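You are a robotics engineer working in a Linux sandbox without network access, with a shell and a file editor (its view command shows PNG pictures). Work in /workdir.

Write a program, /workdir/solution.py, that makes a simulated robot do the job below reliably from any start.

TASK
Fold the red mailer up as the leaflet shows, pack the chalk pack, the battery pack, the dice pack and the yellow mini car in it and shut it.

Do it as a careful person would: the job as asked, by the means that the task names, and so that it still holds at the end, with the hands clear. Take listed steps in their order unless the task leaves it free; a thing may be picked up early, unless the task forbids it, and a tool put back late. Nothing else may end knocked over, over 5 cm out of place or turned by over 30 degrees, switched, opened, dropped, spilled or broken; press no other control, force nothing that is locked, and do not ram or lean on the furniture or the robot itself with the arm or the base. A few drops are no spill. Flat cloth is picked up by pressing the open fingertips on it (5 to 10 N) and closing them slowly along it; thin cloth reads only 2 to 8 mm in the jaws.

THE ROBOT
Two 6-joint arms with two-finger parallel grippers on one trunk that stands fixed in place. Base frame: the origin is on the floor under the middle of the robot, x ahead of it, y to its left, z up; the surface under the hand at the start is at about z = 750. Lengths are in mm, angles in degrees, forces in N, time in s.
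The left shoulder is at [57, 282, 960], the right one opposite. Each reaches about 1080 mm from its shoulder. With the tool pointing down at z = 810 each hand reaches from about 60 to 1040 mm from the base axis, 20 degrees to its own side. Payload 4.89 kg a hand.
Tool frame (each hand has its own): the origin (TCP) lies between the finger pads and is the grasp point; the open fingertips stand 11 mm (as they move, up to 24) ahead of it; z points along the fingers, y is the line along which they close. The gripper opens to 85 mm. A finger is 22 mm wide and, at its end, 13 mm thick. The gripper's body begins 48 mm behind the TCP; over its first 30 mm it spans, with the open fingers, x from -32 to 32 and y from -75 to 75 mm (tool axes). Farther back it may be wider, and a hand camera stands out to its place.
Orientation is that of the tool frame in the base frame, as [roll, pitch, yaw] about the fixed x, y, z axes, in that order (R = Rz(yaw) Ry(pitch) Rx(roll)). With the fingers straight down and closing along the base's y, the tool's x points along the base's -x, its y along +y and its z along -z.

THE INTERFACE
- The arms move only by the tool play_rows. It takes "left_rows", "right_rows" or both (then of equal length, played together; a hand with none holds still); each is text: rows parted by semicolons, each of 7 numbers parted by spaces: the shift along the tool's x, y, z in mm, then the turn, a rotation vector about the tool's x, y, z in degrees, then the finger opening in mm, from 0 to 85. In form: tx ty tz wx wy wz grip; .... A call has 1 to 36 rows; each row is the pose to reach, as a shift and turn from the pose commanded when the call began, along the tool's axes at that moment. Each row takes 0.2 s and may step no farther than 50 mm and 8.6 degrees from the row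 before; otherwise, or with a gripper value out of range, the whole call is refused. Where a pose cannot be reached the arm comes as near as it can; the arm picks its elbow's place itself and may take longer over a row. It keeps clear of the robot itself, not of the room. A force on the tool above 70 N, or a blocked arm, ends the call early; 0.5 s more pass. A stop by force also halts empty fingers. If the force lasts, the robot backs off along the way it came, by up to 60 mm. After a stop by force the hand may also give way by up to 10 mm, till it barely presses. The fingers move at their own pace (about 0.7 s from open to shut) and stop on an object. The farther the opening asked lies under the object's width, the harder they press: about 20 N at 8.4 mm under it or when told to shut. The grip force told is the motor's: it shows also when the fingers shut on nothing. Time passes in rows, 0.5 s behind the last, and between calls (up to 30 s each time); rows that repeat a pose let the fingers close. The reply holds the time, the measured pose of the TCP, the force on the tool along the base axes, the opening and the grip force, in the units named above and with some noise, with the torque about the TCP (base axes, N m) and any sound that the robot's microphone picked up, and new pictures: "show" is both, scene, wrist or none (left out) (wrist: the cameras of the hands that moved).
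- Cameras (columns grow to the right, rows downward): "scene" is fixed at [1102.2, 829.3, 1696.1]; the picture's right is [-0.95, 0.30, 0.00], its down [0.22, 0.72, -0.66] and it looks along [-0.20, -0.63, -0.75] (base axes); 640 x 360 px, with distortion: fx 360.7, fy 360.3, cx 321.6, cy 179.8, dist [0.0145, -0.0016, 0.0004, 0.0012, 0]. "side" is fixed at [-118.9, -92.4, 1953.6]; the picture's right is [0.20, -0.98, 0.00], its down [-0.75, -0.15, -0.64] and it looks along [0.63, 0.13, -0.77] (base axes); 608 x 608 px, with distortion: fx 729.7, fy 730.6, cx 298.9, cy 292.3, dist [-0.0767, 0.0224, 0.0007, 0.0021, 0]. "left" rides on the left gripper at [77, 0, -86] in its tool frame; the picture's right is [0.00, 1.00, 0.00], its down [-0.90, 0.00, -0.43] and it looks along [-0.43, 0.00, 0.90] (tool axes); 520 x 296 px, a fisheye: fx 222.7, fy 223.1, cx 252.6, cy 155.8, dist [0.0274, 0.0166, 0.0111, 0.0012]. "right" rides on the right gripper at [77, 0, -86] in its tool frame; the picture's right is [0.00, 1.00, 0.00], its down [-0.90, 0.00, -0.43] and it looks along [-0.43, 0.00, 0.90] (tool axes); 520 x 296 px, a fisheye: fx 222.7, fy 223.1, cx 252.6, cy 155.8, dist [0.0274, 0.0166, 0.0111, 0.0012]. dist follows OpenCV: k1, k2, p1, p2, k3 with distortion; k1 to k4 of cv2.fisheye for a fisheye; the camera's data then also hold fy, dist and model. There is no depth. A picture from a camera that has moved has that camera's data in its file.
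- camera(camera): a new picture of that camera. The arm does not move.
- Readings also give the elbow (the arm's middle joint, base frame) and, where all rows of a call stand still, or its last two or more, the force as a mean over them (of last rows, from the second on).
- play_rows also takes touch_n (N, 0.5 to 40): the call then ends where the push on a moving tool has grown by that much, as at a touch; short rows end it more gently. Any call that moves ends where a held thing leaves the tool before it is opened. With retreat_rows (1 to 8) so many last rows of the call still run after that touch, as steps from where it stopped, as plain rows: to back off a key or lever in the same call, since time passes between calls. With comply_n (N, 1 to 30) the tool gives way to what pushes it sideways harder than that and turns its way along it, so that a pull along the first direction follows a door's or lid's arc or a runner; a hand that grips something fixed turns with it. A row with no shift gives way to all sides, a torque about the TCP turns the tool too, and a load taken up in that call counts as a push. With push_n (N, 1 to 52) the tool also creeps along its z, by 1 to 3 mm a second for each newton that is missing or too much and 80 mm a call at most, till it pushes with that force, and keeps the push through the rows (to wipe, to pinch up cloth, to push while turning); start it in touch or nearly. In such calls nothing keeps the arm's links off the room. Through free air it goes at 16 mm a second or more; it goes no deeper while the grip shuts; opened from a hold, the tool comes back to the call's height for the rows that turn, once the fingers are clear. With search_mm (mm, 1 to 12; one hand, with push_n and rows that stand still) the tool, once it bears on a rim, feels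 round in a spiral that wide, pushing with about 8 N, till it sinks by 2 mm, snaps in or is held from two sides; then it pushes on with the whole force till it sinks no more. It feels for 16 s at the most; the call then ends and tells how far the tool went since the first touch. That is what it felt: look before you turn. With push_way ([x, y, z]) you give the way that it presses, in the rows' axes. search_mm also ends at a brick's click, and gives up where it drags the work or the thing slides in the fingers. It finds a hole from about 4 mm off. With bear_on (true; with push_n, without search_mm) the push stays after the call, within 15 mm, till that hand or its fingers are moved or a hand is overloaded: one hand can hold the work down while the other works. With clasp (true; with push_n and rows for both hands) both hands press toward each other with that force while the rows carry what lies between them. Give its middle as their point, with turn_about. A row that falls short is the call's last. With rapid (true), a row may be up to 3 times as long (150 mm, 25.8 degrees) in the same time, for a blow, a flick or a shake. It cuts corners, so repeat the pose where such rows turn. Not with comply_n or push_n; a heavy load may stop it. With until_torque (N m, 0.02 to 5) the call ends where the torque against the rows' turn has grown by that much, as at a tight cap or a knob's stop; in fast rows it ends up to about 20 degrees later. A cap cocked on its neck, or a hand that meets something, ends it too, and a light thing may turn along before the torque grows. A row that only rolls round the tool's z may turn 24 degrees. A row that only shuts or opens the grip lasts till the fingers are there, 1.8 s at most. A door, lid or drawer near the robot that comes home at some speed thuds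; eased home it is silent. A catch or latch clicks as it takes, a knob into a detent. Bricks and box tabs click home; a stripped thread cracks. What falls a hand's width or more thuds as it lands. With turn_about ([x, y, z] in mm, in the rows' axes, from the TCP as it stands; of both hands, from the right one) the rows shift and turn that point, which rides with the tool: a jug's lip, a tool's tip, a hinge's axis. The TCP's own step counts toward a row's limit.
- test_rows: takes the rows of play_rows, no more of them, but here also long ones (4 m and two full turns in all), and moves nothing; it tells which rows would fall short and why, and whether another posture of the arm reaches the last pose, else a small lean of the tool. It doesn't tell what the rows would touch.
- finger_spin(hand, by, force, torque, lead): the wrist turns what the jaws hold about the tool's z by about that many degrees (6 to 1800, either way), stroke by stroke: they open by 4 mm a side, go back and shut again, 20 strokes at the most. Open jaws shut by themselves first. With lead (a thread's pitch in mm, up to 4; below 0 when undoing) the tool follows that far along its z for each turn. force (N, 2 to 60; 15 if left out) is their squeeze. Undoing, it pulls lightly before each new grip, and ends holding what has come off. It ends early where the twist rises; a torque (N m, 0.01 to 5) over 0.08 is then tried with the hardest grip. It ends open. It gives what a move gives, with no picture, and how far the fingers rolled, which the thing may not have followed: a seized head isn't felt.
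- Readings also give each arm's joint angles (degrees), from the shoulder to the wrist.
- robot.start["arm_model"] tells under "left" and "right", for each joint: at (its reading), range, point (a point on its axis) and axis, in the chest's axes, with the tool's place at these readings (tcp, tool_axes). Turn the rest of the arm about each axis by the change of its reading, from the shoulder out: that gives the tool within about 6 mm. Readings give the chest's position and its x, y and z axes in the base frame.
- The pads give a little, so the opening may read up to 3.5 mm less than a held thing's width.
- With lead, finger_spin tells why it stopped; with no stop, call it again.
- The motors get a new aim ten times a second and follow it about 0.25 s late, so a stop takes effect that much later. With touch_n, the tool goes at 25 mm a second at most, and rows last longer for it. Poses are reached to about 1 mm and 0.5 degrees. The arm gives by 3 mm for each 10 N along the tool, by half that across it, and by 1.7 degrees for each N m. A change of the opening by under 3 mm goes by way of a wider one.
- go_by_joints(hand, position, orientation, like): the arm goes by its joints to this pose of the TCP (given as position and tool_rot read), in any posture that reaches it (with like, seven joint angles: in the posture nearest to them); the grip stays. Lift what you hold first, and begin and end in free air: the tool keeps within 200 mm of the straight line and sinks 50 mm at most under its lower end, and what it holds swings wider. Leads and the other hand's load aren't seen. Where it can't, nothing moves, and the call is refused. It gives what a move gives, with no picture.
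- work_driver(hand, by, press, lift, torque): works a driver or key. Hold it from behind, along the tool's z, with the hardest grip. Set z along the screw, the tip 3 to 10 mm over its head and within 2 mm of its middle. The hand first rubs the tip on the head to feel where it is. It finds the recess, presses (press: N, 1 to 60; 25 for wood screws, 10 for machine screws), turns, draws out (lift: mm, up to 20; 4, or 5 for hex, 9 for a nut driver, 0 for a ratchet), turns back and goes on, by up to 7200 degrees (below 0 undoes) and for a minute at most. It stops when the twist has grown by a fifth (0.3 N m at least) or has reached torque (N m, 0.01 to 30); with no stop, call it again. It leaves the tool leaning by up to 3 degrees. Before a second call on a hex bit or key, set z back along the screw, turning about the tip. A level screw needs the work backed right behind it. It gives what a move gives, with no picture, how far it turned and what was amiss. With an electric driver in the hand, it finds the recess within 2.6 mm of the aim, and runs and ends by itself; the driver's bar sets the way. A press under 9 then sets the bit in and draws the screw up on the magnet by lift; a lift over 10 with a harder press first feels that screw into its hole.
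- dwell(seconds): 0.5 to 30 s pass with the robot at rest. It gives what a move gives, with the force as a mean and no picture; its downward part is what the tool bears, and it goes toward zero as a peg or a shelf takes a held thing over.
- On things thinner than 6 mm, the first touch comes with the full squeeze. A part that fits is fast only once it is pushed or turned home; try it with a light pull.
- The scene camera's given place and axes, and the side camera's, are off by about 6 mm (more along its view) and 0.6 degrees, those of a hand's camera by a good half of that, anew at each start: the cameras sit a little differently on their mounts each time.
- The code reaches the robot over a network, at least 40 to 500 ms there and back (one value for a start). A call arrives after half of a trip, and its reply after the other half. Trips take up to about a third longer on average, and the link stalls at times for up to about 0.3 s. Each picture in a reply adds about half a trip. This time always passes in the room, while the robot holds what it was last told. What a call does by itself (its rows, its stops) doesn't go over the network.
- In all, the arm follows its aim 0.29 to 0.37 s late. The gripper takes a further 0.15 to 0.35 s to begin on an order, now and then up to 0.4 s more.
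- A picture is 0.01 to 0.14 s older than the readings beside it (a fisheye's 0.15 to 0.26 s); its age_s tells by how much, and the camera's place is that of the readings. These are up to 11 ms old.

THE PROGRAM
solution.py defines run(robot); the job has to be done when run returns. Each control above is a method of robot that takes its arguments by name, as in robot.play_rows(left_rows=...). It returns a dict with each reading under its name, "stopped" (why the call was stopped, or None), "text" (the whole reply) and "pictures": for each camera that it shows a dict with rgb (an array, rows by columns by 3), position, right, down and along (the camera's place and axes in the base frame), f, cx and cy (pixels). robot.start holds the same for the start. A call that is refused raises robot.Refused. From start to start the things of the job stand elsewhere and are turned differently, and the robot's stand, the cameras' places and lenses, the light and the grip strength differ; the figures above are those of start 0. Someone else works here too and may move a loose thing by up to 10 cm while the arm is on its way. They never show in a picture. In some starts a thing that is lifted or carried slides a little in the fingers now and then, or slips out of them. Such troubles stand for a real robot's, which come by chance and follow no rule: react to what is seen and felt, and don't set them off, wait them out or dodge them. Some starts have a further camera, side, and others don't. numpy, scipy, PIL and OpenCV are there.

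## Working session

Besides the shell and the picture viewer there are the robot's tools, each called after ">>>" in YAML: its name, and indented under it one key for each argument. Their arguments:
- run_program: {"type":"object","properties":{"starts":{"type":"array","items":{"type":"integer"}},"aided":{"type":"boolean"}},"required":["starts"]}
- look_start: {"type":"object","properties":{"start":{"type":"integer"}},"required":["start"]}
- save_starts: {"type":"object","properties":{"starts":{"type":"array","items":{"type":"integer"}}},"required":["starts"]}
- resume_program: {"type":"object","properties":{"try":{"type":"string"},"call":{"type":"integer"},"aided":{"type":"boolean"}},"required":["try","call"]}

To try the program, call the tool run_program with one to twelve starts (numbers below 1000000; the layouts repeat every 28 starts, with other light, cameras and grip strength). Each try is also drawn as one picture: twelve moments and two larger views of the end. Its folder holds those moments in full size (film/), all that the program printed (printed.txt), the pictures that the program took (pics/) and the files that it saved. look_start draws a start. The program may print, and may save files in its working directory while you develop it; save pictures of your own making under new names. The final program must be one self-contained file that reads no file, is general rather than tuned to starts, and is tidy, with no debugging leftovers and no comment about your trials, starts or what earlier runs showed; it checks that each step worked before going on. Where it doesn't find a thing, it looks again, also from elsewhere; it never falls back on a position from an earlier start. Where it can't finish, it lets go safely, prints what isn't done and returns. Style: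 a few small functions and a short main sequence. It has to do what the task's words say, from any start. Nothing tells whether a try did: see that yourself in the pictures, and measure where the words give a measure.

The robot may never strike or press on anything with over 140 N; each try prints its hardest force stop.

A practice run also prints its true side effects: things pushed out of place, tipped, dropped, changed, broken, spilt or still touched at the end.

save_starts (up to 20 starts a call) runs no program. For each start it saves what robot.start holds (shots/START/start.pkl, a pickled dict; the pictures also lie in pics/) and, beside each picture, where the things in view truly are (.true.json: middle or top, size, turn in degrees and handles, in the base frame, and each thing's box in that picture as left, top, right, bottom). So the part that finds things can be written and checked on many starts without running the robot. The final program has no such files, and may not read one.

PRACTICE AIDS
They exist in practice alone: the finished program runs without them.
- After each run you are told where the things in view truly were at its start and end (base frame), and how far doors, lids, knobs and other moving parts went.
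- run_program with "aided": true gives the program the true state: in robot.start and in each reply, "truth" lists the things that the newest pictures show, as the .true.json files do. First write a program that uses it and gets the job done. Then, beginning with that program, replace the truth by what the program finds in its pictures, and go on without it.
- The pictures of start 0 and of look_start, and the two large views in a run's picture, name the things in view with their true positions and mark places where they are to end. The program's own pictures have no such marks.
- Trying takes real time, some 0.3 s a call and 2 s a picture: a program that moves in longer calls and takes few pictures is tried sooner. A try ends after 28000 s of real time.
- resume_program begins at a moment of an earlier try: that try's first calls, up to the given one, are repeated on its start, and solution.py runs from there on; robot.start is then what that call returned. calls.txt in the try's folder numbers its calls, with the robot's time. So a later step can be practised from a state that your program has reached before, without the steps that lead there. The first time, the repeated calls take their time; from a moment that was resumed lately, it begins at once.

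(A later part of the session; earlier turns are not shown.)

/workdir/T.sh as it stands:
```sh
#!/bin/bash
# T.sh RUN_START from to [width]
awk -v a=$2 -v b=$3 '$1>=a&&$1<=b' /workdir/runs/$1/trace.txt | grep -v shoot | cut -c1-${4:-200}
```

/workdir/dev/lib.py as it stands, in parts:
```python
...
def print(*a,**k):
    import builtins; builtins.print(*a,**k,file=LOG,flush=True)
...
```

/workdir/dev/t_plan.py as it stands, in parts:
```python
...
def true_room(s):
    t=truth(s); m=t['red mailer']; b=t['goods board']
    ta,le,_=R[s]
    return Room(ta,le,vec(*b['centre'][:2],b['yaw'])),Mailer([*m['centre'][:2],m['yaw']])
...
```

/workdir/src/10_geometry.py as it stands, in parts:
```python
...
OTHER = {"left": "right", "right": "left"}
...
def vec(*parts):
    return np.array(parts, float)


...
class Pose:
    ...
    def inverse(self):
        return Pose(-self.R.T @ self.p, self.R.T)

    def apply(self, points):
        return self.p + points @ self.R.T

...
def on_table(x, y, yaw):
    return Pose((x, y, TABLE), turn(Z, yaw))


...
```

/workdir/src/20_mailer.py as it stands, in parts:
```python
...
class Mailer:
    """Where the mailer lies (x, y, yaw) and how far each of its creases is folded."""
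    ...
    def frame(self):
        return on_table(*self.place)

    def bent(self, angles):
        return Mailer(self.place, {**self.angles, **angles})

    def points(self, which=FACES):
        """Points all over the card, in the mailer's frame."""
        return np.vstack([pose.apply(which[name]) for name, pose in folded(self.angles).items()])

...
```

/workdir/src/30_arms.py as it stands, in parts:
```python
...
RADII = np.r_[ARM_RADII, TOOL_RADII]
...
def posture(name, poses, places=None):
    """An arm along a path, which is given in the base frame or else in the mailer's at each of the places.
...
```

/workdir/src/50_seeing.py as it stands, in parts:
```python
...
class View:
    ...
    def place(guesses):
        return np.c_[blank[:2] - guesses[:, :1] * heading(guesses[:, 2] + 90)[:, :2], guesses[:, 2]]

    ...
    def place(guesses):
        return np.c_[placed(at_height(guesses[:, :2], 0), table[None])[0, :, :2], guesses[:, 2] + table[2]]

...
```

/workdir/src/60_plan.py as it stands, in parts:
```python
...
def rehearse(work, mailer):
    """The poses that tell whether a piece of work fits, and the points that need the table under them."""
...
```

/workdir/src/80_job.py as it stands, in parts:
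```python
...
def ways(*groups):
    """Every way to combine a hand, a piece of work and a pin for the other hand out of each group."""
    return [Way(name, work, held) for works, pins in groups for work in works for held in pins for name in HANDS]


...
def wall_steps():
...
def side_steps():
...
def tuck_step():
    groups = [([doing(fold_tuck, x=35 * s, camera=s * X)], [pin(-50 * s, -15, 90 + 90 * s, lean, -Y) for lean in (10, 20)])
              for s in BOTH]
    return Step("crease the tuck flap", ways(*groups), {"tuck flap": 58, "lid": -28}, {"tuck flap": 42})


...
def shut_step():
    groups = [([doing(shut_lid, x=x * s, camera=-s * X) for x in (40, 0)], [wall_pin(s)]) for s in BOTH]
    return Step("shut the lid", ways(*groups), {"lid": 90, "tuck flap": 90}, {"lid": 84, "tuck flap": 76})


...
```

```bash
cd /workdir; grep -h -A1 "^MOVE" runs/046_start{17,19,22,1}/log.txt | grep -v "^--" | cut -c1-100 | head -40; grep -c . runs/046_start19/log.txt; grep "^[A-Z]\|  to " runs/046_start19/log.txt | cut -c1-80; cat dev/t_plan.py dev/load.py dev/t_top.py
```

```text
MOVE c64 t116
 move_mailer #11 c70 [ 677. 149. -113.] sh0.94 1s ERR [ 0.5 -0.7 -0.1] TRUE 
MOVE c204 t396
 move_mailer #27 c209 [ 657. 218. -140.] sh0.94 1s ERR [ 1.1 -1.2 -0.4] TRUE 
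MOVE c383 t705
 move_mailer #46 c389 [ 647. 218. -131.] sh0.93 1s ERR [ 1.3 -1.8 -0.2] TRUE 
MOVE c65 t115
 move_mailer #11 c70 [ 685. 68. -167.] sh0.95 1s ERR [-0.6 -0. 0.1] TRUE 
MOVE c348 t633
 move_mailer #41 c354 [ 677. 148. -129.] sh0.90 1s ERR [-0.1 -1.8 0.2] TRUE 
MOVE c88 t173
 move_mailer #14 c94 [ 715. 72. -131.] sh0.95 1s ERR [ 1.1 0.6 -0.4] TRUE 
MOVE c364 t722
 move_mailer #44 c370 [ 665. 171. -133.] sh0.92 1s ERR [ 1.5 -1.1 0.4] TRUE 
MOVE c67 t137
 move_mailer #11 c74 [ 666. 183. -136.] sh0.96 1s ERR [-0.5 -1.2 0.3] TRUE 
98
RAISE THE FRONT WALL way 16 left c31 t63
MOVE c65 t115
  to [ 665.2  148.6 -126.7]
FOLD THE BACK WALL way 1 right c82 t158
FOLD THE FRONT WALL way 6 left c124 t239
FOLD THE RIGHT EARS way 1 right c150 t294
FOLD THE LEFT EARS way 0 left c183 t357
ROLL THE LEFT SIDE WALL way 0 left c217 t416
ROLL THE RIGHT SIDE WALL way 1 right c270 t498
FOLD THE RIGHT LID WING way 1 right c322 t586
MOVE c348 t633
  to [ 557.3   28.2 -108.7]
FOLD THE LEFT LID WING way 0 left c367 t678
CREASE THE TUCK FLAP way 1 right c394 t732
PACK THE CHALK PACK way 0 right c429 t790
PACK THE BATTERY PACK way 0 right c464 t843
PACK THE DICE PACK way 0 right c511 t912
PACK THE YELLOW MINI CAR way 0 right c553 t972
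SHUT THE LID way 7 right c582 t1014
END cpu 123 mem 168
from load import *
import resource
R=pickle.load(open('rooms.pkl','rb'))
def true_room(s):
    t=truth(s); m=t['red mailer']; b=t['goods board']
    ta,le,_=R[s]
    return Room(ta,le,vec(*b['centre'][:2],b['yaw'])),Mailer([*m['centre'][:2],m['yaw']])
Hand.felt=lambda s,d:20.
Hand.snap=Rehearsal.snap=lambda s:None
def _look(s,expected=()): s.rig.mailer.angles.update(expected)
Hand.look=_look
STATE={}
def survey(rig,expected=()):
    for n in HANDS:
        if not watch(rig,n): STATE['out'].append('nowatch'+n[0])
def search(rig,name,good):
    if STATE.get(good.name): return Spot(rig.mailer.frame.p,0,30)
    t=truth(STATE['s'])[good.name]; return Spot(vec(*t['centre'][:2],TABLE),t['yaw'],good.size[1])
import load; load.search=search; load.survey=lambda r: (survey(r),STATE['out'].append('+'))
_req=Hand.require
Hand.require=lambda s,c,t: None if any(w in t for w in('missed','slipped','in the way','in the way of the h','does not go')) else _req(s,c,t)
def sim(s):
    STATE.clear(); STATE['s']=s; out=STATE['out']=[]; rig=Rig(Fake(s)); rig.room,rig.mailer=true_room(s); survey(rig); t0=time.time()
    out.append('%s edge %.0f'%(rig.mailer.place.round(),on_table(*rig.room.table).inverse().apply(rig.mailer.frame.p)[1]))
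    steps=[*wall_steps(),*side_steps(),tuck_step(),*packing_steps(rig.room),shut_step()]
    for i,step in enumerate(steps):
        tried=[]
        for k in range(8):
            fit=sorted(ways_that_fit(rig,step),key=tried.count)
            try:
                if fit and k%4<3:
                    tried.append(fit[0]); mg=rate_ways(rig.room,step,rig.mailer,rig.mailer.place[None]).max()
                    step.attempt(rig,fit[0]); rig.mailer.angles.update(step.result); out.append('%d%s%.0f'%(i,fit[0].hand[0],mg))
                    if isinstance(step,Packing): STATE[step.good.name]=1
                    survey(rig); break
                else:
                    move_mailer(rig,steps[i:],50 if fit else 1); out.append('->%s'%rig.mailer.place.round())
            except Trouble as e:
                out.append('!%d %s'%(i,e))
                if 'no room' in str(e): k=9; break
            survey(rig)
        else: k=9
        if k==9: out.append('FAIL'); break
    print(s,' '.join(out),'cpu %.0f sim %.0f mem %.0f'%(time.time()-t0,rig.readings['time_s'],resource.getrusage(0).ru_maxrss/1e3),flush=True)
if __name__=='__main__':
    for s in [int(a) for a in sys.argv[1:]]: sim(s)
import glob,sys,pickle,json,time
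sys.path.insert(0,'/workdir/src')
exec(''.join(open(f).read() for f in sorted(glob.glob('/workdir/src/[1-9]*.py'))))
from fake import Fake,truth
np.set_printoptions(precision=1, suppress=True, linewidth=200)
def sheet(T,C,f='/workdir/pics/s.png'):
    h=max(t.shape[0] for t in T); w=max(t.shape[1] for t in T)
    T=[np.pad(t,((0,h-t.shape[0]),(0,w-t.shape[1]),(0,0))) for t in T]
    while len(T)%C: T.append(T[0]*0)
    cv2.imwrite(f,np.vstack([np.hstack(T[i:i+C]) for i in range(0,len(T),C)])[...,::-1])
def img(v): return np.ascontiguousarray(np.clip(255*(v.rgb*.55)**.8,0,255).astype(np.uint8))
def dots(im,uv,c,k=1):
    for u,w in np.reshape(uv,(-1,2)):
        if abs(u)<1e4 and abs(w)<1e4: cv2.circle(im,(int(round((u+.5)*k*8-4)),int(round((w+.5)*k*8-4))),6,c,-1,cv2.LINE_AA,3)
from t_plan import *
def top(room,ms,k=.3,label='',pts=None):
    im=np.full((int(1900*k),int(1700*k),3),255,np.uint8)
    f=lambda p:np.stack([(1150-p[...,1])*k,(1500-p[...,0])*k],-1).astype(np.int32)
    def poly(F,P,c,t=1): cv2.polylines(im,[f(F.apply(at_height(np.array(P,float),0)))],True,c,t)
    poly(on_table(*room.table),[(-900,0),(900,0),(900,600),(-900,600)],(0,0,0))
    poly(on_table(*room.leaflet),[(-210,0),(210,0),(210,260),(-210,260)],(0,150,0))
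    poly(on_table(*room.board),[(-75,-150),(75,-150),(75,150),(-75,150)],(150,100,0),2)
    poly(on_table(0,0,0),[(-190,-580),(190,-580),(190,580),(-190,580)],(120,120,120))
    for n in HANDS: cv2.circle(im,tuple(int(v) for v in f(SHOULDER[n])),int(70*k),(0,0,255),1)
    for m,c in zip(ms,((255,0,0),(255,0,255),(255,150,0))):
        for n,P in folded(m.angles).items(): poly(m.frame@P,PANELS[n].outline,c)
    if pts is not None:
        for p in pts: q=f(p); cv2.line(im,tuple(int(v) for v in q),tuple(int(v) for v in f(p[:2]+25*heading(p[2]+90)[:2])),(0,160,200),1); im[q[1],q[0]]=0
    cv2.putText(im,label,(5,20),0,.6,(0,0,0),2); return im[:int(1600*k)]
if __name__=='__main__':
    T=[]
    for s in map(int,sys.argv[1:]): r,m=true_room(s); T.append(top(r,[m],label=str(s)))
    sheet(T,4)
```

```bash
cd /workdir/dev; export OMP_NUM_THREADS=1; python3 t_top.py 0 1 3 8 7 19 23 2; python3 - <<'E'
from t_plan import *
for s in range(28):
    r,m=true_room(s); T=on_table(*r.table).inverse()
    print(s,'table',r.table.round(),'blank',m.place.round(),'intable',T.apply(m.frame.p)[:2].round(),'board',r.board.round(),'leaf',r.leaflet.round())
E
```

```text
0 table [ 720.  300. -135.] blank [ 789.  228. -135.] intable [  1. 100.] board [ 509. -117.  -33.] leaf [1232.  293. -134.]
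1 table [ 595.  241. -135.] blank [ 664.  185. -135.] intable [-9. 89.] board [ 599. -277.  -11.] leaf [1104.  292. -139.]
2 table [200. 549. -90.] blank [325. 569. -87.] intable [-20. 125.] board [437. 168. -53.] leaf [526. 970. -94.]
3 table [ 579.  221. -135.] blank [756.  66. -38.] intable [-15. 235.] board [ 613. -199.   20.] leaf [1138.  255. -127.]
4 table [ 590.  378. -135.] blank [ 695.  305. -160.] intable [-23. 126.] board [435. -12. -46.] leaf [1102.  408. -141.]
5 table [ 594.  236. -134.] blank [ 695.  159. -129.] intable [-15. 126.] board [ 614. -207.   46.] leaf [1144.  251. -129.]
6 table [ 667.  170. -135.] blank [ 764.   57. -167.] intable [ 11. 149.] board [ 641. -343.   -3.] leaf [1211.  172. -136.]
7 table [ 640.  347. -135.] blank [ 758.  291. -118.] intable [-44. 123.] board [ 600. -123.   -6.] leaf [1156.  341. -127.]
8 table [ 584.  228. -135.] blank [ 667.  158. -141.] intable [ -9. 108.] board [ 456. -176.   52.] leaf [1111.  282. -155.]
9 table [ 633.  281. -135.] blank [ 736.  168. -152.] intable [  7. 153.] board [ 481. -212.  116.] leaf [1096.  315. -136.]
10 table [ 717.  225. -135.] blank [ 785.  123. -152.] intable [ 23. 121.] board [ 733. -280.   34.] leaf [1216.  248. -129.]
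11 table [217. 500. -91.] blank [354. 506. -97.] intable [ -9. 137.] board [417. 178.  86.] leaf [560. 960. -89.]
12 table [205. 504. -88.] blank [431. 515.  48.] intable [ -4. 227.] board [ 574.  208. -164.] leaf [550. 973. -84.]
13 table [ 722.  370. -135.] blank [ 818.  261. -141.] intable [  8. 145.] board [613. -72.  32.] leaf [1208.  402. -137.]
14 table [200. 427. -90.] blank [340. 437. -83.] intable [-10. 140.] board [564. 177.  75.] leaf [507. 913. -96.]
15 table [ 654.  383. -136.] blank [ 757.  290. -166.] intable [-11. 138.] board [ 602. -150.   53.] leaf [1152.  350. -133.]
16 table [ 613.  187. -136.] blank [ 670.  102. -140.] intable [ 17. 101.] board [ 580. -231. -145.] leaf [1156.  243. -132.]
17 table [ 554.  276. -135.] blank [ 673.  151. -114.] intable [  3. 173.] board [ 570. -230. -154.] leaf [1081.  374. -140.]
18 table [ 576.  293. -135.] blank [ 703.  134. -102.] intable [ 23. 202.] board [ 450. -108.  100.] leaf [1105.  391. -145.]
19 table [ 559.  188. -135.] blank [ 685.   70. -166.] intable [ -6. 172.] board [ 485. -222.   55.] leaf [1103.  285. -148.]
20 table [ 657.  165. -135.] blank [ 729.  109. -137.] intable [-11.  91.] board [ 500. -264.  -99.] leaf [1170.  210. -135.]
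21 table [ 526.  308. -134.] blank [ 688.  191. -161.] intable [-30. 198.] board [ 563. -134. -147.] leaf [1124.  397. -140.]
22 table [ 552.  192. -135.] blank [ 708.   74. -133.] intable [-25. 194.] board [ 623. -291. -156.] leaf [1084.  274. -139.]
23 table [ 645.  432. -135.] blank [ 760.  352. -149.] intable [-24. 137.] board [433.  42. -60.] leaf [1133.  435. -140.]
24 table [ 653.  296. -135.] blank [ 736.  209. -154.] intable [  3. 120.] board [ 523. -184.  112.] leaf [1131.  345. -137.]
25 table [ 707.  283. -134.] blank [ 799.  218. -150.] intable [-17. 111.] board [ 731. -244. -180.] leaf [1187.  311. -139.]
26 table [ 673.  315. -135.] blank [ 743.  236. -121.] intable [  7. 105.] board [ 598. -179.  134.] leaf [1187.  327. -131.]
27 table [ 651.  365. -135.] blank [ 769.  239. -146.] intable [  6. 173.] board [ 557. -131.   -5.] leaf [1123.  368. -135.]
```

View /workdir/pics/s.png

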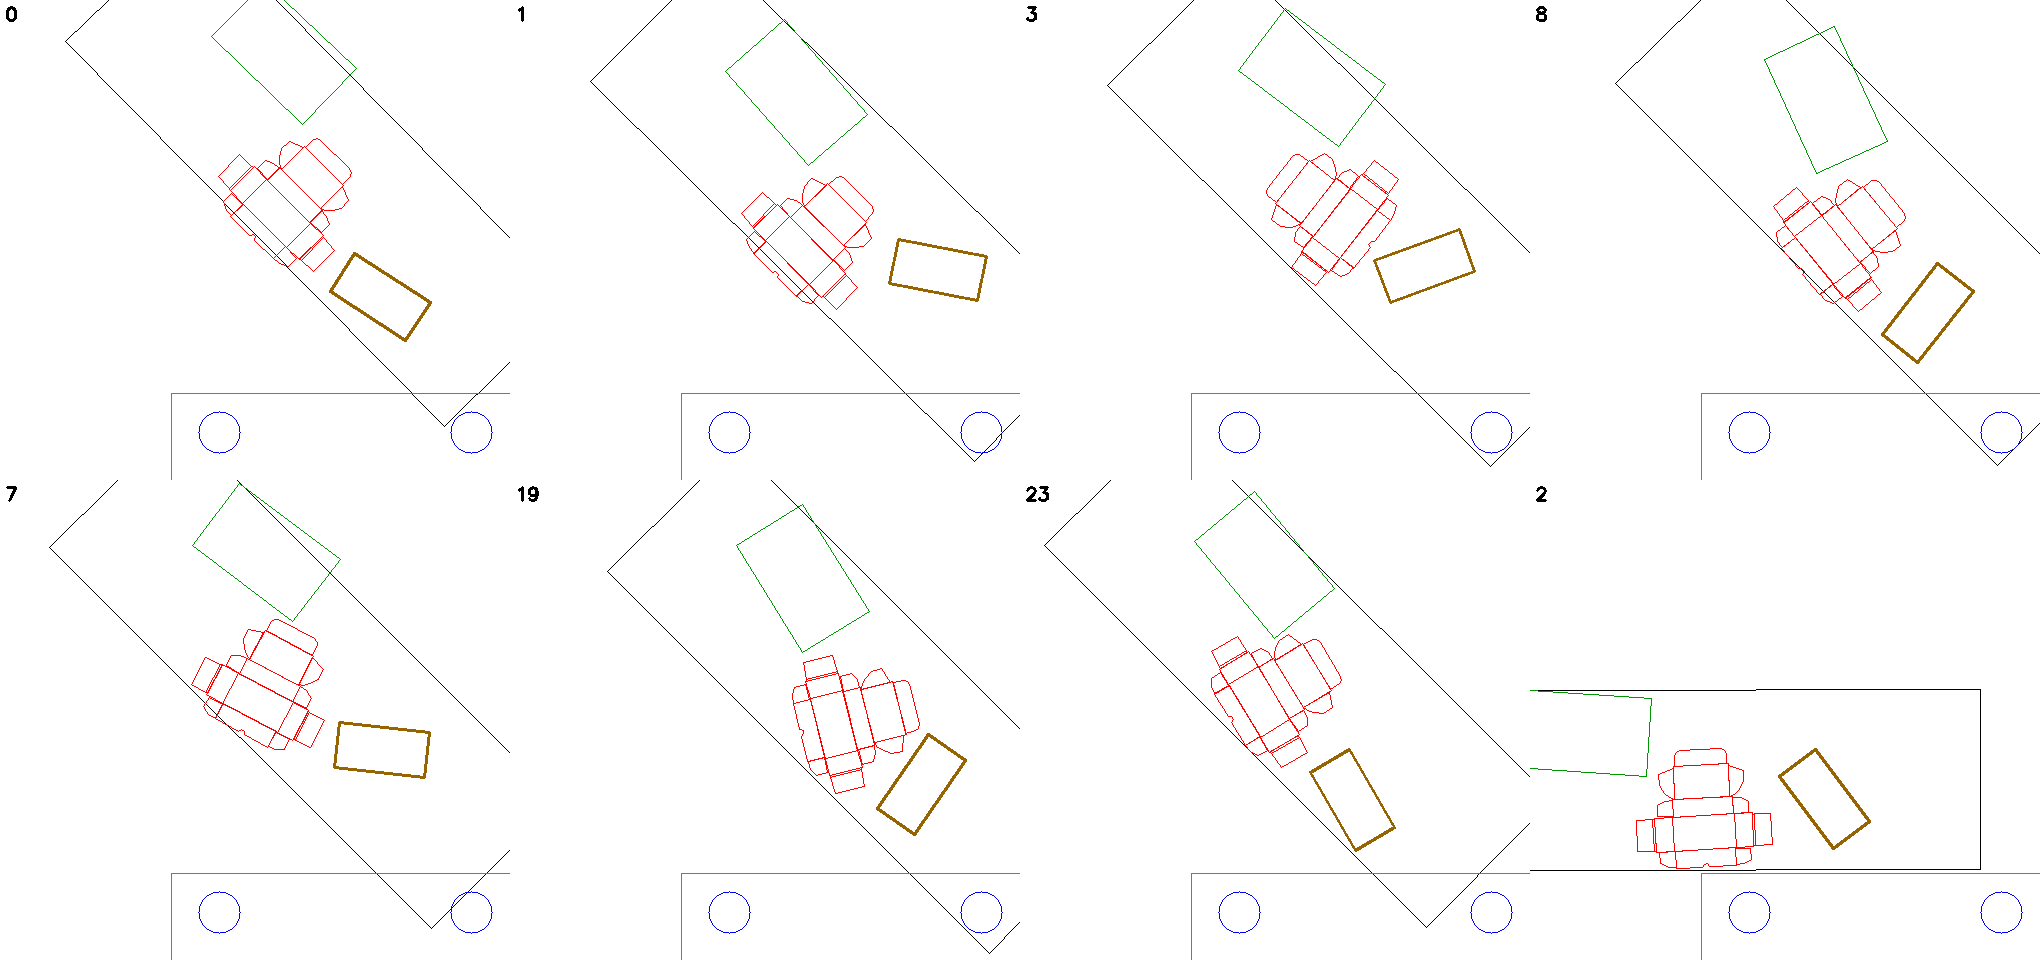

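```bash
cd /workdir; sed -n 148,215p runs/051_start28/log.txt | cut -c1-150 | grep -v "^ *attempt\|^ *nip\|^ *scoop\|^ *slide\|search" | head -50
```

```text
  TROUBLE the mailer has moved c839
 survey #109 c845 [772. -85. 65.] sh0.95 0s ERR [ 0.2 -1.1 0.4] TRUE 
PACK THE BATTERY PACK way 1 right c847 t1741
 put_in #113 c862 [772. -85. 65.] sh0.89 0s ERR [-0.3 -1.1 0.4] TRUE 
 survey #114 c875 [772. -85. 65.] sh0.95 1s ERR [-0.1 -0.9 0.4] TRUE 
PACK THE DICE PACK way 1 right c888 t1812
 put_in #122 c904 [771. -85. 65.] sh0.84 1s ERR [-0.5 -1. 0.3] TRUE 
 survey #123 c917 [772. -85. 65.] sh0.95 0s ERR [-0.1 -1. 0.4] TRUE 
PACK THE YELLOW MINI CAR way 1 right c930 t1884
  TROUBLE the fingers missed the yellow mini car c952
 survey #135 c958 [772. -85. 65.] sh0.94 1s ERR [ 0. -0.9 0.5] TRUE 
PACK THE YELLOW MINI CAR way 1 right c960 t1933
 put_in #140 c978 [772. -85. 65.] sh0.88 1s ERR [-0.3 -0.9 0.4] TRUE 
 survey #141 c989 [772. -84. 65.] sh0.95 1s ERR [ 0.1 -1.5 0.5] TRUE 
SHUT THE LID way 3 right c997 t1996
 shut_lid #146 c1011 [772. -84. 65.] sh0.92 3s l=-27 ERR [ 0.1 -0.2 0.2] TRUE l=-28
  snap 1018 [792. -92.  76.] fw=90 l=28 tf=59 rlw=93 llw=79
  snap 1023 [792. -92.  76.] fw=90 l=25 tf=113 rlw=93 llw=78
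  snap 1028 [797. -94.  78.] fw=90 l=28 tf=100 rlw=93 llw=77
  snap 1033 [798. -94.  79.] fw=90 l=28 tf=72 rlw=93 llw=76
  TROUBLE the right arm was stopped: stopped in row 7 (right hand): the force on the tool passed its limit at 75 N (the readings are from after the st
 survey #147 c1046 [809. -95. 81.] sh0.94 6s l=10 tf=61 ERR [ 1.8 -1.3 -0.7] TRUE l=5 tf=64 llw=75
MOVE c1046 t2071
  to [728.8 -75.3  71.3]
 survey #149 c1063 [729. -80. 71.] sh0.94 3s l=8 tf=61 ERR [ 1.1 -1.5 0.1] TRUE l=3 tf=64 llw=74
SHUT THE LID way 1 right c1063 t2122
 shut_lid #151 c1077 [728. -79. 71.] sh0.88 3s l=9 ERR [ 0.5 -1.2 0.1] TRUE l=3 llw=74
  snap 1084 [758. -87.  86.] fw=90 l=28 tf=65 rlw=93 llw=70
  snap 1089 [759. -87.  86.] fw=90 l=26 tf=112 rlw=93 llw=65
  snap 1094 [760. -87.  86.] fw=90 l=28 tf=89 rlw=93 llw=62
  snap 1100 [762. -86.  87.] fw=90 l=28 tf=67 rlw=93 llw=58
  TROUBLE the right arm was stopped: stopped in row 6 (right hand): the force on the tool passed its limit at 75 N (the readings are from after the st
 survey #152 c1113 [772. -86. 89.] sh0.94 2s l=11 tf=62 ERR [ 1.6 -0.5 0.1] TRUE l=6 tf=65 llw=70
MOVE c1113 t2200
  to [731.6 -65.5  69.1]
 survey #154 c1130 [733. -66. 69.] sh0.89 3s l=11 tf=61 ERR [-0.2 -0.9 -0. ] TRUE l=5 tf=65 llw=70
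SHUT THE LID way 3 right c1130 t2243
 shut_lid #156 c1144 [733. -65. 69.] sh0.84 3s l=9 ERR [ 0.3 -0.4 -0.1] TRUE l=5 llw=70
  snap 1151 [754. -73.  80.] fw=90 l=28 tf=65 rlw=93 llw=65
  snap 1156 [754. -72.  80.] fw=90 l=26 tf=119 rlw=93 llw=63
  snap 1161 [757. -73.  82.] fw=90 l=28 tf=98 rlw=93 llw=60
  snap 1171 [761. -73.  83.] fw=90 l=28 tf=69 rlw=93 llw=54
  TROUBLE the right arm was stopped: stopped in row 3 (right hand): the force on the tool passed its limit at 78 N (the readings are from after the st
 survey #157 c1186 [774. -73. 88.] sh0.95 3s l=11 tf=65 ERR [ 1.4 -1. -0.4] TRUE l=6 tf=69 llw=70
MOVE c1186 t2331
```

```bash
cd /workdir; cat runs/051_start51/log.txt | cut -c1-150 | grep -v "^ *attempt\|^ *nip\|^ *scoop\|^ *slide\|^ *fold_\|^ *roll" | head -75
```

```text
RAISE THE FRONT WALL way 32 left c24 t48
 survey #10 c61 [ 761. 350. -150.] sh0.97 3s fw=47 ERR [0.3 0.4 0. ] TRUE fw=47
MOVE c61 t126
 survey #12 c79 [761. 90. -90.] sh0.96 1s ERR [-0.5 0.7 -0.1] TRUE 
  to [741.3 130.4 -50. ]
 survey #14 c95 [741. 130. -50.] sh0.96 1s ERR [ 0.2 0.8 -0.1] TRUE 
FOLD THE BACK WALL way 10 left c95 t211
 survey #19 c143 [711. 117. -35.] sh0.97 2s bw=92 l=-14 rbe=-41 lbe=-40 ERR [ 0.3 -0.3 -0.2] TRUE bw=92 l=-15 rbe=-39 lbe=-39
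MOVE c143 t312
  to [ 771.3   16.7 -135.2]
 survey #21 c162 [ 771. 16. -135.] sh0.97 0s ERR [ 0.2 -0. -0.3] TRUE 
FOLD THE FRONT WALL way 8 left c162 t368
 survey #24 c187 [ 772. 14. -136.] sh0.96 2s fw=92 rfe=-38 lfe=-35 ERR [-0.1 0.4 0.3] TRUE fw=94 bw=82 rfe=-39 lfe=-39
FOLD THE RIGHT EARS way 1 right c187 t429
 survey #28 c221 [ 774. 14. -136.] sh0.96 2s rfe=89 rbe=84 fw=85 bw=86 ERR [-1. -0.4 0.1] TRUE fw=86 bw=86 rfe=91 rbe=85
MOVE c221 t505
  to [ 694.    33.6 -105.9]
 survey #30 c238 [ 694. 34. -106.] sh0.94 0s ERR [ 0.2 -0.5 -0.1] TRUE 
FOLD THE LEFT EARS way 0 left c238 t546
 survey #34 c272 [ 695. 34. -106.] sh0.92 2s lfe=88 lbe=87 fw=86 bw=86 ERR [-0.1 -0.1 -0. ] TRUE fw=88 bw=87 lfe=90 lbe=86
ROLL THE LEFT SIDE WALL way 0 left c272 t614
   heard: click, click
 survey #40 c327 [ 696. 34. -106.] sh0.91 2s low=87 lwt=96 liw=89 ERR [-0.2 0.2 0.1] TRUE low=90 lwt=94 liw=86
ROLL THE RIGHT SIDE WALL way 1 right c327 t712
   heard: click, click
 survey #46 c382 [ 698. 33. -106.] sh0.92 3s row=88 rwt=90 riw=87 ERR [ 0.2 -0.5 -0.1] TRUE row=90 rwt=92 riw=88
MOVE c382 t815
  to [718.2 153.5  63.9]
 survey #48 c402 [719. 154. 64.] sh0.92 1s ERR [-0.1 -0.3 -0.2] TRUE 
FOLD THE RIGHT LID WING way 0 left c402 t877
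 survey #51 c429 [718. 154. 63.] sh0.88 2s rlw=92 l=-18 ERR [ 0.7 -0.8 0.4] TRUE l=-18 rlw=97
FOLD THE LEFT LID WING way 1 right c429 t940
  TROUBLE the mailer has moved c446
 survey #54 c453 [729. 143. 61.] sh0.92 2s l=-21 ERR [ 0. -1.1 -0. ] TRUE l=-22
FOLD THE LEFT LID WING way 1 right c453 t993
  TROUBLE the mailer has moved c470
 survey #57 c477 [741. 132. 59.] sh0.93 3s llw=2 l=-21 ERR [ 0. -0.9 0.3] TRUE l=-22
FOLD THE LEFT LID WING way 1 right c477 t1046
  TROUBLE the mailer has moved c494
 survey #60 c501 [752. 121. 58.] sh0.93 2s llw=2 l=-21 ERR [ 0.3 -0.8 -0.1] TRUE l=-22
MOVE c501 t1100
  to [732.3 301.2  67.9]
 survey #62 c520 [733. 301. 68.] sh0.91 3s llw=2 l=-20 ERR [-0.2 -0.7 -0.2] TRUE l=-22
FOLD THE LEFT LID WING way 1 right c520 t1156
  TROUBLE the mailer has moved c537
 survey #65 c544 [751. 301. 70.] sh0.92 3s llw=2 l=-21 ERR [-0.5 -1.6 0.1] TRUE l=-22
FOLD THE LEFT LID WING way 1 right c544 t1213
  TROUBLE the right arm was stopped: stopped in row 5 (left hand): the force on the tool passed its limit at 70 N (the readings are from after the sto
 survey #68 c570 [769. 310. 71.] sh0.93 3s llw=3 l=-21 ERR [-0.2 -0.3 -0.3] TRUE l=-23
FOLD THE LEFT LID WING way 1 right c570 t1270
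 survey #71 c599 [786. 313. 72.] sh0.94 3s llw=85 l=-19 ERR [ 0.3 -0.9 -0. ] TRUE l=-23 llw=86
MOVE c599 t1345
  to [726.3 313.1  72. ]
 survey #73 c616 [726. 313. 72.] sh0.88 0s ERR [ 0.2 -0.2 -0.1] TRUE 
CREASE THE TUCK FLAP way 2 left c616 t1392
  TROUBLE the mailer has moved c631
 survey #76 c637 [725. 295. 69.] sh0.91 2s tf=4 l=-21 ERR [ 0.2 1. -0.3] TRUE l=-22 tf=4
CREASE THE TUCK FLAP way 0 left c637 t1439
 survey #79 c666 [725. 291. 68.] sh0.92 3s tf=58 l=-20 ERR [-0.3 1. 0.3] TRUE l=-23 tf=59
  search #80 chalk pack [402.  27.] in box [-365.  202.] w38 ERR [-1.1  2.7] -2
PACK THE CHALK PACK way 0 left c668 t1508
  search #81 chalk pack [402.  27.] in box [-365.  202.] w37 ERR [-1.2  2.8] -1
  search #82 chalk pack [403.  23.] in box [-368.  200.] w34 ERR [ 0.4 -0.8] -0
  TROUBLE the left hand fell short c686
 survey #83 c693 [800. 255. 70.] sh0.90 1s ERR [ 0.1 -1.4 -0.5] TRUE 
END cpu 180 mem 170
```

```bash
cd /workdir; for s in 29 35 36; do echo "== $s"; grep "^[A-Z]\|TROUBLE\|  to " runs/051_start$s/log.txt | sed 's/(the readings.*//; s/ c[0-9]* t[0-9]*$//' | cut -c1-120 | awk '{printf "%s | ", $0}' | sed 's/FOLD THE //g; s/  TROUBLE/!/g; s/  */ /g; s/stopped: stopped in//g; s/the force on the tool passed its limit at//g' | cut -c1-2200; echo; done
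```

```text
== 29
RAISE THE FRONT WALL way 32 left | ! the left arm was  row 2 (right hand):  70 N | RAISE THE FRONT WALL way 40 left | BACK WALL way 3 right | FRONT WALL way 8 left | ! something is in the way of the holding hand c150 | FRONT WALL way 6 left | RIGHT EARS way 1 right | MOVE | to [ 680.7 158.5 -293.2] | MOVE | to [ 680.9 177.9 -293. ] | LEFT EARS way 1 right | ROLL THE LEFT SIDE WALL way 1 right | ROLL THE RIGHT SIDE WALL way 0 left | RIGHT LID WING way 0 left | LEFT LID WING way 1 right | ! the mailer has moved c447 | LEFT LID WING way 1 right | ! the mailer has moved c471 | LEFT LID WING way 1 right | ! the mailer has moved c495 | MOVE | to [ 676.3 96.5 -304.5] | LEFT LID WING way 1 right | ! the mailer has moved c537 | LEFT LID WING way 1 right | ! the mailer has moved c562 | LEFT LID WING way 1 right | ! the mailer has moved c586 | MOVE | to [ 664.8 71. -303.9] | LEFT LID WING way 1 right | ! the mailer has moved c629 | LEFT LID WING way 1 right | ! the mailer has moved c653 | LEFT LID WING way 1 right | ! the mailer has moved c677 | MOVE | to [ 645.2 84.5 -303.2] | END cpu 177 mem 177 | 

== 35
RAISE THE FRONT WALL way 42 left | ! the left arm was  row 2 (right hand):  70 N | RAISE THE FRONT WALL way 58 left | MOVE | to [ 729.2 228.6 -141.8] | BACK WALL way 1 right | FRONT WALL way 6 left | MOVE | to [ 550. 128.9 -153. ] | RIGHT EARS way 1 right | LEFT EARS way 4 left | ROLL THE LEFT SIDE WALL way 0 left | MOVE | to [ 631.7 172.3 -293.7] | ROLL THE RIGHT SIDE WALL way 0 left | RIGHT LID WING way 0 left | LEFT LID WING way 1 right | ! the mailer has moved c475 | LEFT LID WING way 1 right | ! the mailer has moved c499 | LEFT LID WING way 1 right | ! the mailer has moved c524 | MOVE | to [ 620.2 210.1 -306.1] | LEFT LID WING way 1 right | ! the mailer has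 moved c566 | LEFT LID WING way 1 right | ! the mailer has moved c590 | LEFT LID WING way 1 right | ! the mailer has moved c614 | MOVE | to [ 715.4 291.2 -301.6] | LEFT LID WING way 1 right | ! the mailer has moved c656 | LEFT LID WING way 1 right | ! the mailer has moved c680 | LEFT LID WING way 1 right | ! the mailer has moved c705 | MOVE | to [ 611.1 202.7 -306.1] | END cpu 180 mem 181 | 

== 36
RAISE THE FRONT WALL way 32 left | BACK WALL way 3 right | FRONT WALL way 8 left | ! something is in the way of the holding hand c121 | FRONT WALL way 6 left | RIGHT EARS way 1 right | MOVE | to [ 696.9 155.1 -295.5] | LEFT EARS way 1 right | ROLL THE LEFT SIDE WALL way 1 right | ROLL THE RIGHT SIDE WALL way 0 left | RIGHT LID WING way 0 left | LEFT LID WING way 1 right | ! the mailer has moved c398 | LEFT LID WING way 1 right | ! the mailer has moved c423 | LEFT LID WING way 1 right | ! the mailer has moved c449 | MOVE | to [ 698.2 162.7 -302.1] | LEFT LID WING way 1 right | ! the mailer has moved c491 | LEFT LID WING way 1 right | ! the mailer has moved c515 | LEFT LID WING way 1 right | ! the mailer has moved c540 | MOVE | to [ 685.8 124.9 -300.7] | LEFT LID WING way 1 right | ! the mailer has moved c582 | LEFT LID WING way 1 right | ! the mailer has moved c606 | LEFT LID WING way 1 right | ! the mailer has moved c631 | MOVE | to [ 666.2 90. -304.8] | END cpu 169 mem 170 | 
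```

```bash
cd /workdir/dev; export OMP_NUM_THREADS=1; cat > t_card.py <<'E'
from t_plan import *
steps=[*wall_steps(),*side_steps(),tuck_step(),shut_step()]
def state(i):
    m=Mailer()
    for s in steps[:i]: m=m.bent(s.result)
    return m
def gaps(i,w,place):
    st=steps[i]; way=st.ways[w]; m=state(i); pl=vec(*place)[None]
    out=[]
    for shape in (m,m.bent(st.result)):
        tree=cKDTree(on_table(*place).apply(shape.points()))
        for name,path in ((way.hand,rehearse(way.work,m)[0]),(OTHER[way.hand],way.pin)):
            b=posture(name,path,pl).balls[0]
            g=tree.query(b)[0]-RADII
            g=g[:,3:10].min(0); out.append('%4.0f(%d)'%(g.min(),g.argmin()+3))
    return st.title,out
for i,w,p,note in [(7,0,(724,68,58),'ok'),(8,1,(723,68,57),'FAIL'),(8,1,(680,69,126),'turned 5'),(9,2,(675,74,116),'FAIL'),(9,7,(747,-40,63),'FAIL'),(9,5,(720,-87,56),'2mm'),(10,3,(772,-84,65),'FAIL'),(10,1,(729,-80,71),'FAIL'),
  (7,0,(719,154,64),'ok'),(8,1,(769,310,71),'moved, done'),(9,2,(726,313,72),'FAIL'),(9,0,(725,295,69),'4mm'),(1,10,(741,130,-50),'moved 30'),(1,10,(791,88,-36),'ok'),(7,1,(665,148,-127),'ok'),(8,0,(557,28,-109),'ok'),(9,1,(557,28,-109),'ok'),(10,7,(557,28,-109),'ok')]:
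    print(p,note,*gaps(i,w,p))
E
python3 t_card.py; ../T.sh 051_start51 96 135 170 | cut -c1-170 | tail -22
```

```text
(724, 68, 58) ok fold the right lid wing [' 141(9)', ' -13(9)', ' 141(9)', ' -13(9)']
(723, 68, 57) FAIL fold the left lid wing [' 151(9)', '  -2(9)', ' 171(9)', '  -2(9)']
(680, 69, 126) turned 5 fold the left lid wing [' 145(9)', ' -13(9)', ' 145(9)', ' -13(9)']
(675, 74, 116) FAIL crease the tuck flap [' 168(9)', '  29(8)', ' 168(9)', '  38(8)']
(747, -40, 63) FAIL crease the tuck flap [' 168(9)', '  27(8)', ' 168(9)', '  36(8)']
(720, -87, 56) 2mm crease the tuck flap [' 168(9)', '  19(8)', ' 167(9)', '  30(8)']
(772, -84, 65) FAIL shut the lid ['  81(8)', ' 159(8)', ' 207(7)', ' 220(9)']
(729, -80, 71) FAIL shut the lid ['  80(8)', ' 164(8)', ' 199(7)', ' 219(9)']
(719, 154, 64) ok fold the right lid wing [' 141(9)', ' -13(9)', ' 141(9)', ' -13(9)']
(769, 310, 71) moved, done fold the left lid wing [' 151(9)', '  -3(9)', ' 171(9)', '  -3(9)']
(726, 313, 72) FAIL crease the tuck flap [' 125(5)', '  90(9)', ' 130(6)', '  92(9)']
(725, 295, 69) 4mm crease the tuck flap [' 124(5)', '  79(9)', ' 128(6)', '  74(9)']
(741, 130, -50) moved 30 fold the back wall [' 207(8)', ' 156(9)', '  50(9)', ' 156(9)']
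(791, 88, -36) ok fold the back wall [' 216(9)', ' 155(9)', '  56(9)', ' 155(9)']
(665, 148, -127) ok fold the right lid wing [' 149(9)', '  60(9)', ' 172(9)', '  60(9)']
(557, 28, -109) ok fold the left lid wing [' 151(9)', '  48(9)', ' 151(9)', '  48(9)']
(557, 28, -109) ok crease the tuck flap ['  61(7)', ' 125(9)', '  71(7)', ' 137(9)']
(557, 28, -109) ok shut the lid [' 118(7)', ' 206(9)', ' 177(7)', ' 221(9)']
102 226 attempt:1588 L [-168.1 -27.7 326. ] F[-0.6 -0.6 0.2] g85.4 *R [ 21. -30.3 11.9] F[0.5 0.1 0.4] g0.2 
103 229 attempt:1589 L [-168.6 -28.4 326.7] F[-0.7 -0.3 0. ] g85.4 *R [ 21. -30.6 9.8] F[-1.4 -7.2 40.4] g0.2 
104 233 nip:1269 *L [-118.5 177.1 77.3] F[0.1 0.6 0.2] g85.4 R [ 21.1 -30.6 9.7] F[-0.2 -6.5 40.5] g0.2 
109 238 nip:1272 *L [-116.2 176.2 15.4] F[ 0.1 -0.6 -1. ] g85.4 R [ 21.7 -30.7 9.7] F[-1.7 -6.5 41. ] g0.2 
110 239 nip:1273 *L [-117. 175.9 6.3] F[ 0.5 0.3 -0.6] g85.4 R [ 21.7 -30.7 9.7] F[-0.7 -7. 40.9] g0.2 
111 241 nip:1274 *L [-116.8 176.1 1.8] F[-1. -0.2 4.1] g85.4 R [ 21.7 -30.5 9.7] F[-1.4 -7.4 39.5] g0.2 
112 243 nip:1275 *L [-116.7 171. 1.4] F[-1.5 -1.2 2.9] g85.4 R [ 21.7 -30.5 9.7] F[-2.7 -6.6 39.9] g0.2 
113 244 nip:1278 *L [-118. 169. 1.4] F[-0.3 11.5 0.5] g85.8 R [ 21.8 -30.9 9.8] F[-1.3 -8.3 40.6] g0.2 
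114 246 nip:1278 *L [-118.7 168.5 1.2] F[-2.1 12.5 1. ] g85.8 R [ 21.7 -31.1 9.8] F[-1.4 -9.8 40.9] g0.2 
115 247 nip:1278 *L [-118.8 168.1 1.2] F[-4. 15.4 0.6] g85.8 R [ 21.8 -31.2 9.8] F[-0.2 -9.5 40.4] g0.2 
116 249 nip:1282 *L [-118.8 148.4 61.8] F[-4.9 10.8 5.2] g85.8 R [ 21.9 -31.3 9.7] F[-0.2 -9.3 40.1] g0.2 
117 251 nip:1284 *L [-117.1 183.8 56.6] F[0.3 0. 0.5] g85.3 R [ 21.9 -31.3 9.8] F[ -0.6 -10.2 40.8] g0.2 
122 256 scoop:1299 *L [-117.3 180.2 21.1] F[0.1 1. 0.1] g85.3 R [ 22.1 -30.9 9.8] F[-1.1 -8.4 40.9] g0.2 
123 261 scoop:1300 *L [-117.9 91.2 147.8] F[-1.1 1.6 -0.2] g85.3 R [ 22.1 -30.8 9.8] F[-1.2 -7.3 40.4] g0.2 
124 263 scoop:1301 *L [-117.2 188.9 79.6] F[ 0.3 0.3 -0.4] g85.3 R [ 22.1 -30.6 9.8] F[-0.4 -7.1 40.6] g0.2 
125 265 scoop:1302 *L [-117.2 193.3 117. ] F[ 0.3 0.5 -0.3] g85.3 R [ 22.2 -30.5 9.8] F[-0.6 -6.7 39.9] g0.2 
126 267 fold_back:1329 *L [-117.7 253.2 83.9] F[0.1 1.1 0. ] g0.1 R [ 22.2 -30.5 9.7] F[-1. -7.7 40.2] g0.2 
131 274 fold_back:1332 *L [-116.8 250.1 22.4] F[ 1. 0.7 -0.8] g0.1 R [ 22.2 -29.9 9.7] F[-0.4 -6.3 39.6] g0.2 
132 279 fold_back:1334 *L [-66.3 67.6 43. ] F[-1.1 3.4 1.4] g0.1 R [ 22.3 -29.8 9.7] F[-0.7 -5.3 40.4] g0.2 
133 282 fold_back:1335 *L [-65.3 28.7 22.3] F[-6.3 13.2 28.1] g0.1 R [ 22.3 -29.9 9.8] F[-0.1 -6.8 39.8] g0.2 
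134 298 fold_back:1336 L [-65.1 25.4 16.2] F[-1.2 7.8 15.2] g0.1 R [ 22.5 -29.9 9.8] F[-0.6 -7.5 39.8] g0.2 
135 302 fold_back:1337 *L [-65.7 163.9 110.2] F[ 0. 0.8 -0.3] g0.1 R [ 22.6 -29.7 9.7] F[-1.3 -6.1 39.9] g0.2 
```

```bash
cd /workdir; ./T.sh 051_start28 384 424 150 | cut -c1-150 | awk 'NR<=8 || NR>=17'; cat dev/rec2.py; ls runs/051_start28/pics | head -5
```

```text
385 760 attempt:1587 L [ 18. 206.3 325.6] F[ 0.3 -0.1 -0.3] g85.4 *R [-18.1 -14.3 10.8] F[-0.2 -0.1 1. ] g0.0 
386 761 attempt:1588 L [ 18. 206.3 325.6] F[-0.6 -0.3 -0.3] g85.4 *R [-18.3 -14.3 10.6] F[0.2 0. 1.5] g0.0 
387 763 attempt:1589 L [ 17.1 207.3 326.3] F[ 0.5 -0.5 1.1] g85.4 *R [-18.2 -14.6 6.4] F[-11.2 1.9 40.4] g0.0 
388 768 fold_wing:1422 *L [186.4 136.2 113.2] F[ 0.4 -0.5 0.8] g38.5 R [-17.9 -14.7 6.5] F[-11.2 2.1 40.1] g0.0 
393 771 fold_wing:1424 *L [152.1 127.9 88. ] F[-0. -0.4 -0.3] g38.5 R [-17.4 -15. 6.5] F[-10. 2. 39.5] g0.0 
394 777 fold_wing:1425 *L [ 65.2 77.8 113.6] F[ 4.8 2.5 -0.5] g39.1 R [-16.9 -15.4 6.5] F[-8.3 0.9 39.9] g0.0 
395 780 fold_wing:1426 *L [ 65.1 83.6 110.1] F[ 0.3 3.4 -0.7] g13.8 R [-17.1 -15.9 6.3] F[-7.3 -0.7 38.2] g0.0 stopped in row 5 (left hand): the held 
396 781 fold_wing:1426 *L [ 65.1 83.3 110.3] F[ 1.4 5.3 -0.4] g14.4 R [-17.1 -15.8 6.3] F[-7.1 -0.1 39.8] g0.0 
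409 819 attempt:1584 *L [ 19. -24.8 129. ] F[ 0.1 0.2 -0.1] g0.0 R [-176. 59.5 324.5] F[ 0.6 0. -0.6] g85.0 
414 827 attempt:1587 *L [ 17.1 -14.2 13.5] F[ 0.1 -2. 3.2] g0.0 R [-176.5 58.9 324.6] F[-0.2 -0.8 -0.7] g85.0 
415 828 attempt:1588 *L [ 17.1 -14.3 13.3] F[-1. -0.1 5.5] g0.0 R [-176.6 59. 324.6] F[-0.4 0.4 -0.1] g85.0 
416 830 attempt:1589 *L [ 17. -15. 6.5] F[-3.4 -3.5 39.4] g0.0 R [-176.7 59.3 325.1] F[-0.1 -0.4 -0.9] g85.0 the left forearm leant on something, up t
417 834 fold_wing:1422 L [ 17.1 -15.1 6.5] F[-1.3 -1.9 39.8] g0.0 *R [-186.3 136. 113.7] F[-0.9 0.3 -0.2] g38.5 the left forearm leant on something, u
422 839 back_out:508 L [20.3 4. 6.5] F[-0.8 -1.8 39.8] g0.0 *R [-238.7 168. 200.3] F[-0.7 -0.5 0.2] g38.5 the left forearm leant on something, up to 4
423 840 attempt:1595 *L [19.1 6.5 14.1] F[-0.5 0. -0.2] g0.0 R [-238.1 167.3 199.9] F[ 0.6 -0.1 0.2] g38.5 the left forearm leant on something, up to 
424 842 attempt:1596 *L [ 18.6 -23.9 130.9] F[ 0.4 -0.3 1.2] g0.0 R [-237.8 167.4 199.7] F[0.4 0.1 0. ] g38.5 
from load import *
import os
class Rec:
    def __init__(s,run):
        s.dir=f'/workdir/runs/{run}'; s.looks=pickle.load(open(s.dir+'/looks.pkl','rb')); s.start=int(run.split('start')[1])
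        View.sights.clear(); s.rig=Rig(Fake(s.start if os.path.exists(f'/workdir/shots/{s.start}') else s.start%28))
        s.files={}
        for f in glob.glob(s.dir+'/pics/*.json'):
            if 'true' in f: continue
            j=json.load(open(f)); c=f[:-5].split('_')[-1]; s.files.setdefault(c,[]).append((int(os.path.basename(f).split('_')[0]),f[:-5]+'.png',j))
        for c in s.files: s.files[c].sort(key=lambda t:t[0])
        s.map={}; pos={c:1 for c in s.files}
        for i,l in enumerate(s.looks):
            for c,p in zip(l['cameras'],l['pics']):
                k=pos[c]
                while k<len(s.files[c]) and not(np.allclose(s.files[c][k][2]['position'],p['position'],atol=.06) and abs(s.files[c][k][2].get('age_s',0)-p.get('age_s',0))<.006): k+=1
                if k<len(s.files[c]): s.map[i,c]=s.files[c][k][1]; pos[c]=k+1
    def views(s,i,cams=None,mounts=None):
        l=s.looks[i]; rig=s.rig
        for n,(p,R,g) in l['aims'].items(): rig.readings.update({n+'_position':p,n+'_tool_rot':Rotation.from_matrix(R).as_euler('xyz',True),n+'_opening':g})
        for k,m in (mounts or l['mounts']).items(): rig.mounts[k][:]=m
        rig.room=l['room'] and Room(*l['room']); rig.mailer=Mailer(l['place'],l['angles'])
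        return [View(rig,c,dict(p,rgb=cv2.imread(s.map[i,c])[...,::-1])) for c,p in zip(l['cameras'],l['pics']) if not cams or c in cams]
    def true(s,i):
        T=s.looks[i]['truth']; t=T['red mailer']
        return Mailer([*t['centre'][:2],t['yaw']],{n:T['red mailer '+n]['now'] for n in CREASES if 'red mailer '+n in T})
def overlay(v,m,k=1.4,reach=4):
    im=img(v); im[v.card==0]=im[v.card==0]*.6+np.array([0,0,90]); im=cv2.resize(im,None,fx=k,fy=k,interpolation=cv2.INTER_CUBIC)
    F=faces_toward(v,m)
    for n in PANELS: dots(im,v.project(F[n].apply(RIMS[n][0][::2])),(255,255,255),k)
    p,_,e,_,_=outline_errors(v,m,reach); dots(im,v.project(p[abs(e)<1.5]),(0,255,0),k); dots(im,v.project(p[abs(e)>=1.5]),(255,255,0),k); return im
def draw_room(v,room,k=1.4):
    im=cv2.resize(img(v),None,fx=k,fy=k,interpolation=cv2.INTER_CUBIC); line=np.arange(-900,900,20)[:,None]*X; F=on_table(*room.table)
    dots(im,v.project(F.apply(line)),(255,255,0),k); dots(im,v.project(F.apply(line+DEPTH*Y)),(0,255,255),k)
    a,b=rim_pairs(SHEET,(0,)); dots(im,v.project(leaflet_sheet(room.leaflet).apply(a)),(0,255,0),k)
    a,b=rim_pairs(BOARD,(0,)); dots(im,v.project(on_table(*room.board).apply(a+9*Z)),(255,0,255),k); return im
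000_left.json
000_left.png
000_right.json
000_right.png
000_scene.json
```

```bash
cd /workdir; grep -h -o "the [a-z]* [a-z ]* leant[^|]*" runs/051*/trace.txt runs/046*/trace.txt | sed 's/[0-9]\+/N/g' | sort | uniq -c; grep -n "leant" runs/051_start28/trace.txt | cut -d: -f2- | awk '{printf "%s ", $1}'; echo; grep "^416 \|^422 " runs/051_start28/trace.txt | cut -c100-400; for r in runs/051* runs/046*; do echo $r $(grep "leant" $r/trace.txt | awk '{split($3,a,":"); print a[1]}' | sort | uniq -c | tr -s ' \n' ' '); done
```

```text
    103 the left forearm leant on something, up to N N
      3 the left forearm leant on something, up to N N 
416 417 418 422 423 601 602 603 604 605 606 607 608 630 631 632 633 634 635 
.9] g85.0 the left forearm leant on something, up to 5 N
 g38.5 the left forearm leant on something, up to 4 N
runs/051_start28 4 attempt 1 back_out 13 fold_wing 1 shoot
runs/051_start29 1 attempt
runs/051_start31
runs/051_start35 1 attempt
runs/051_start36 19 attempt 9 back_out 10 fold_wing 9 shoot
runs/051_start51 13 attempt 5 back_out 14 fold_wing 6 shoot
runs/046_start1
runs/046_start17
runs/046_start19
runs/046_start22
```

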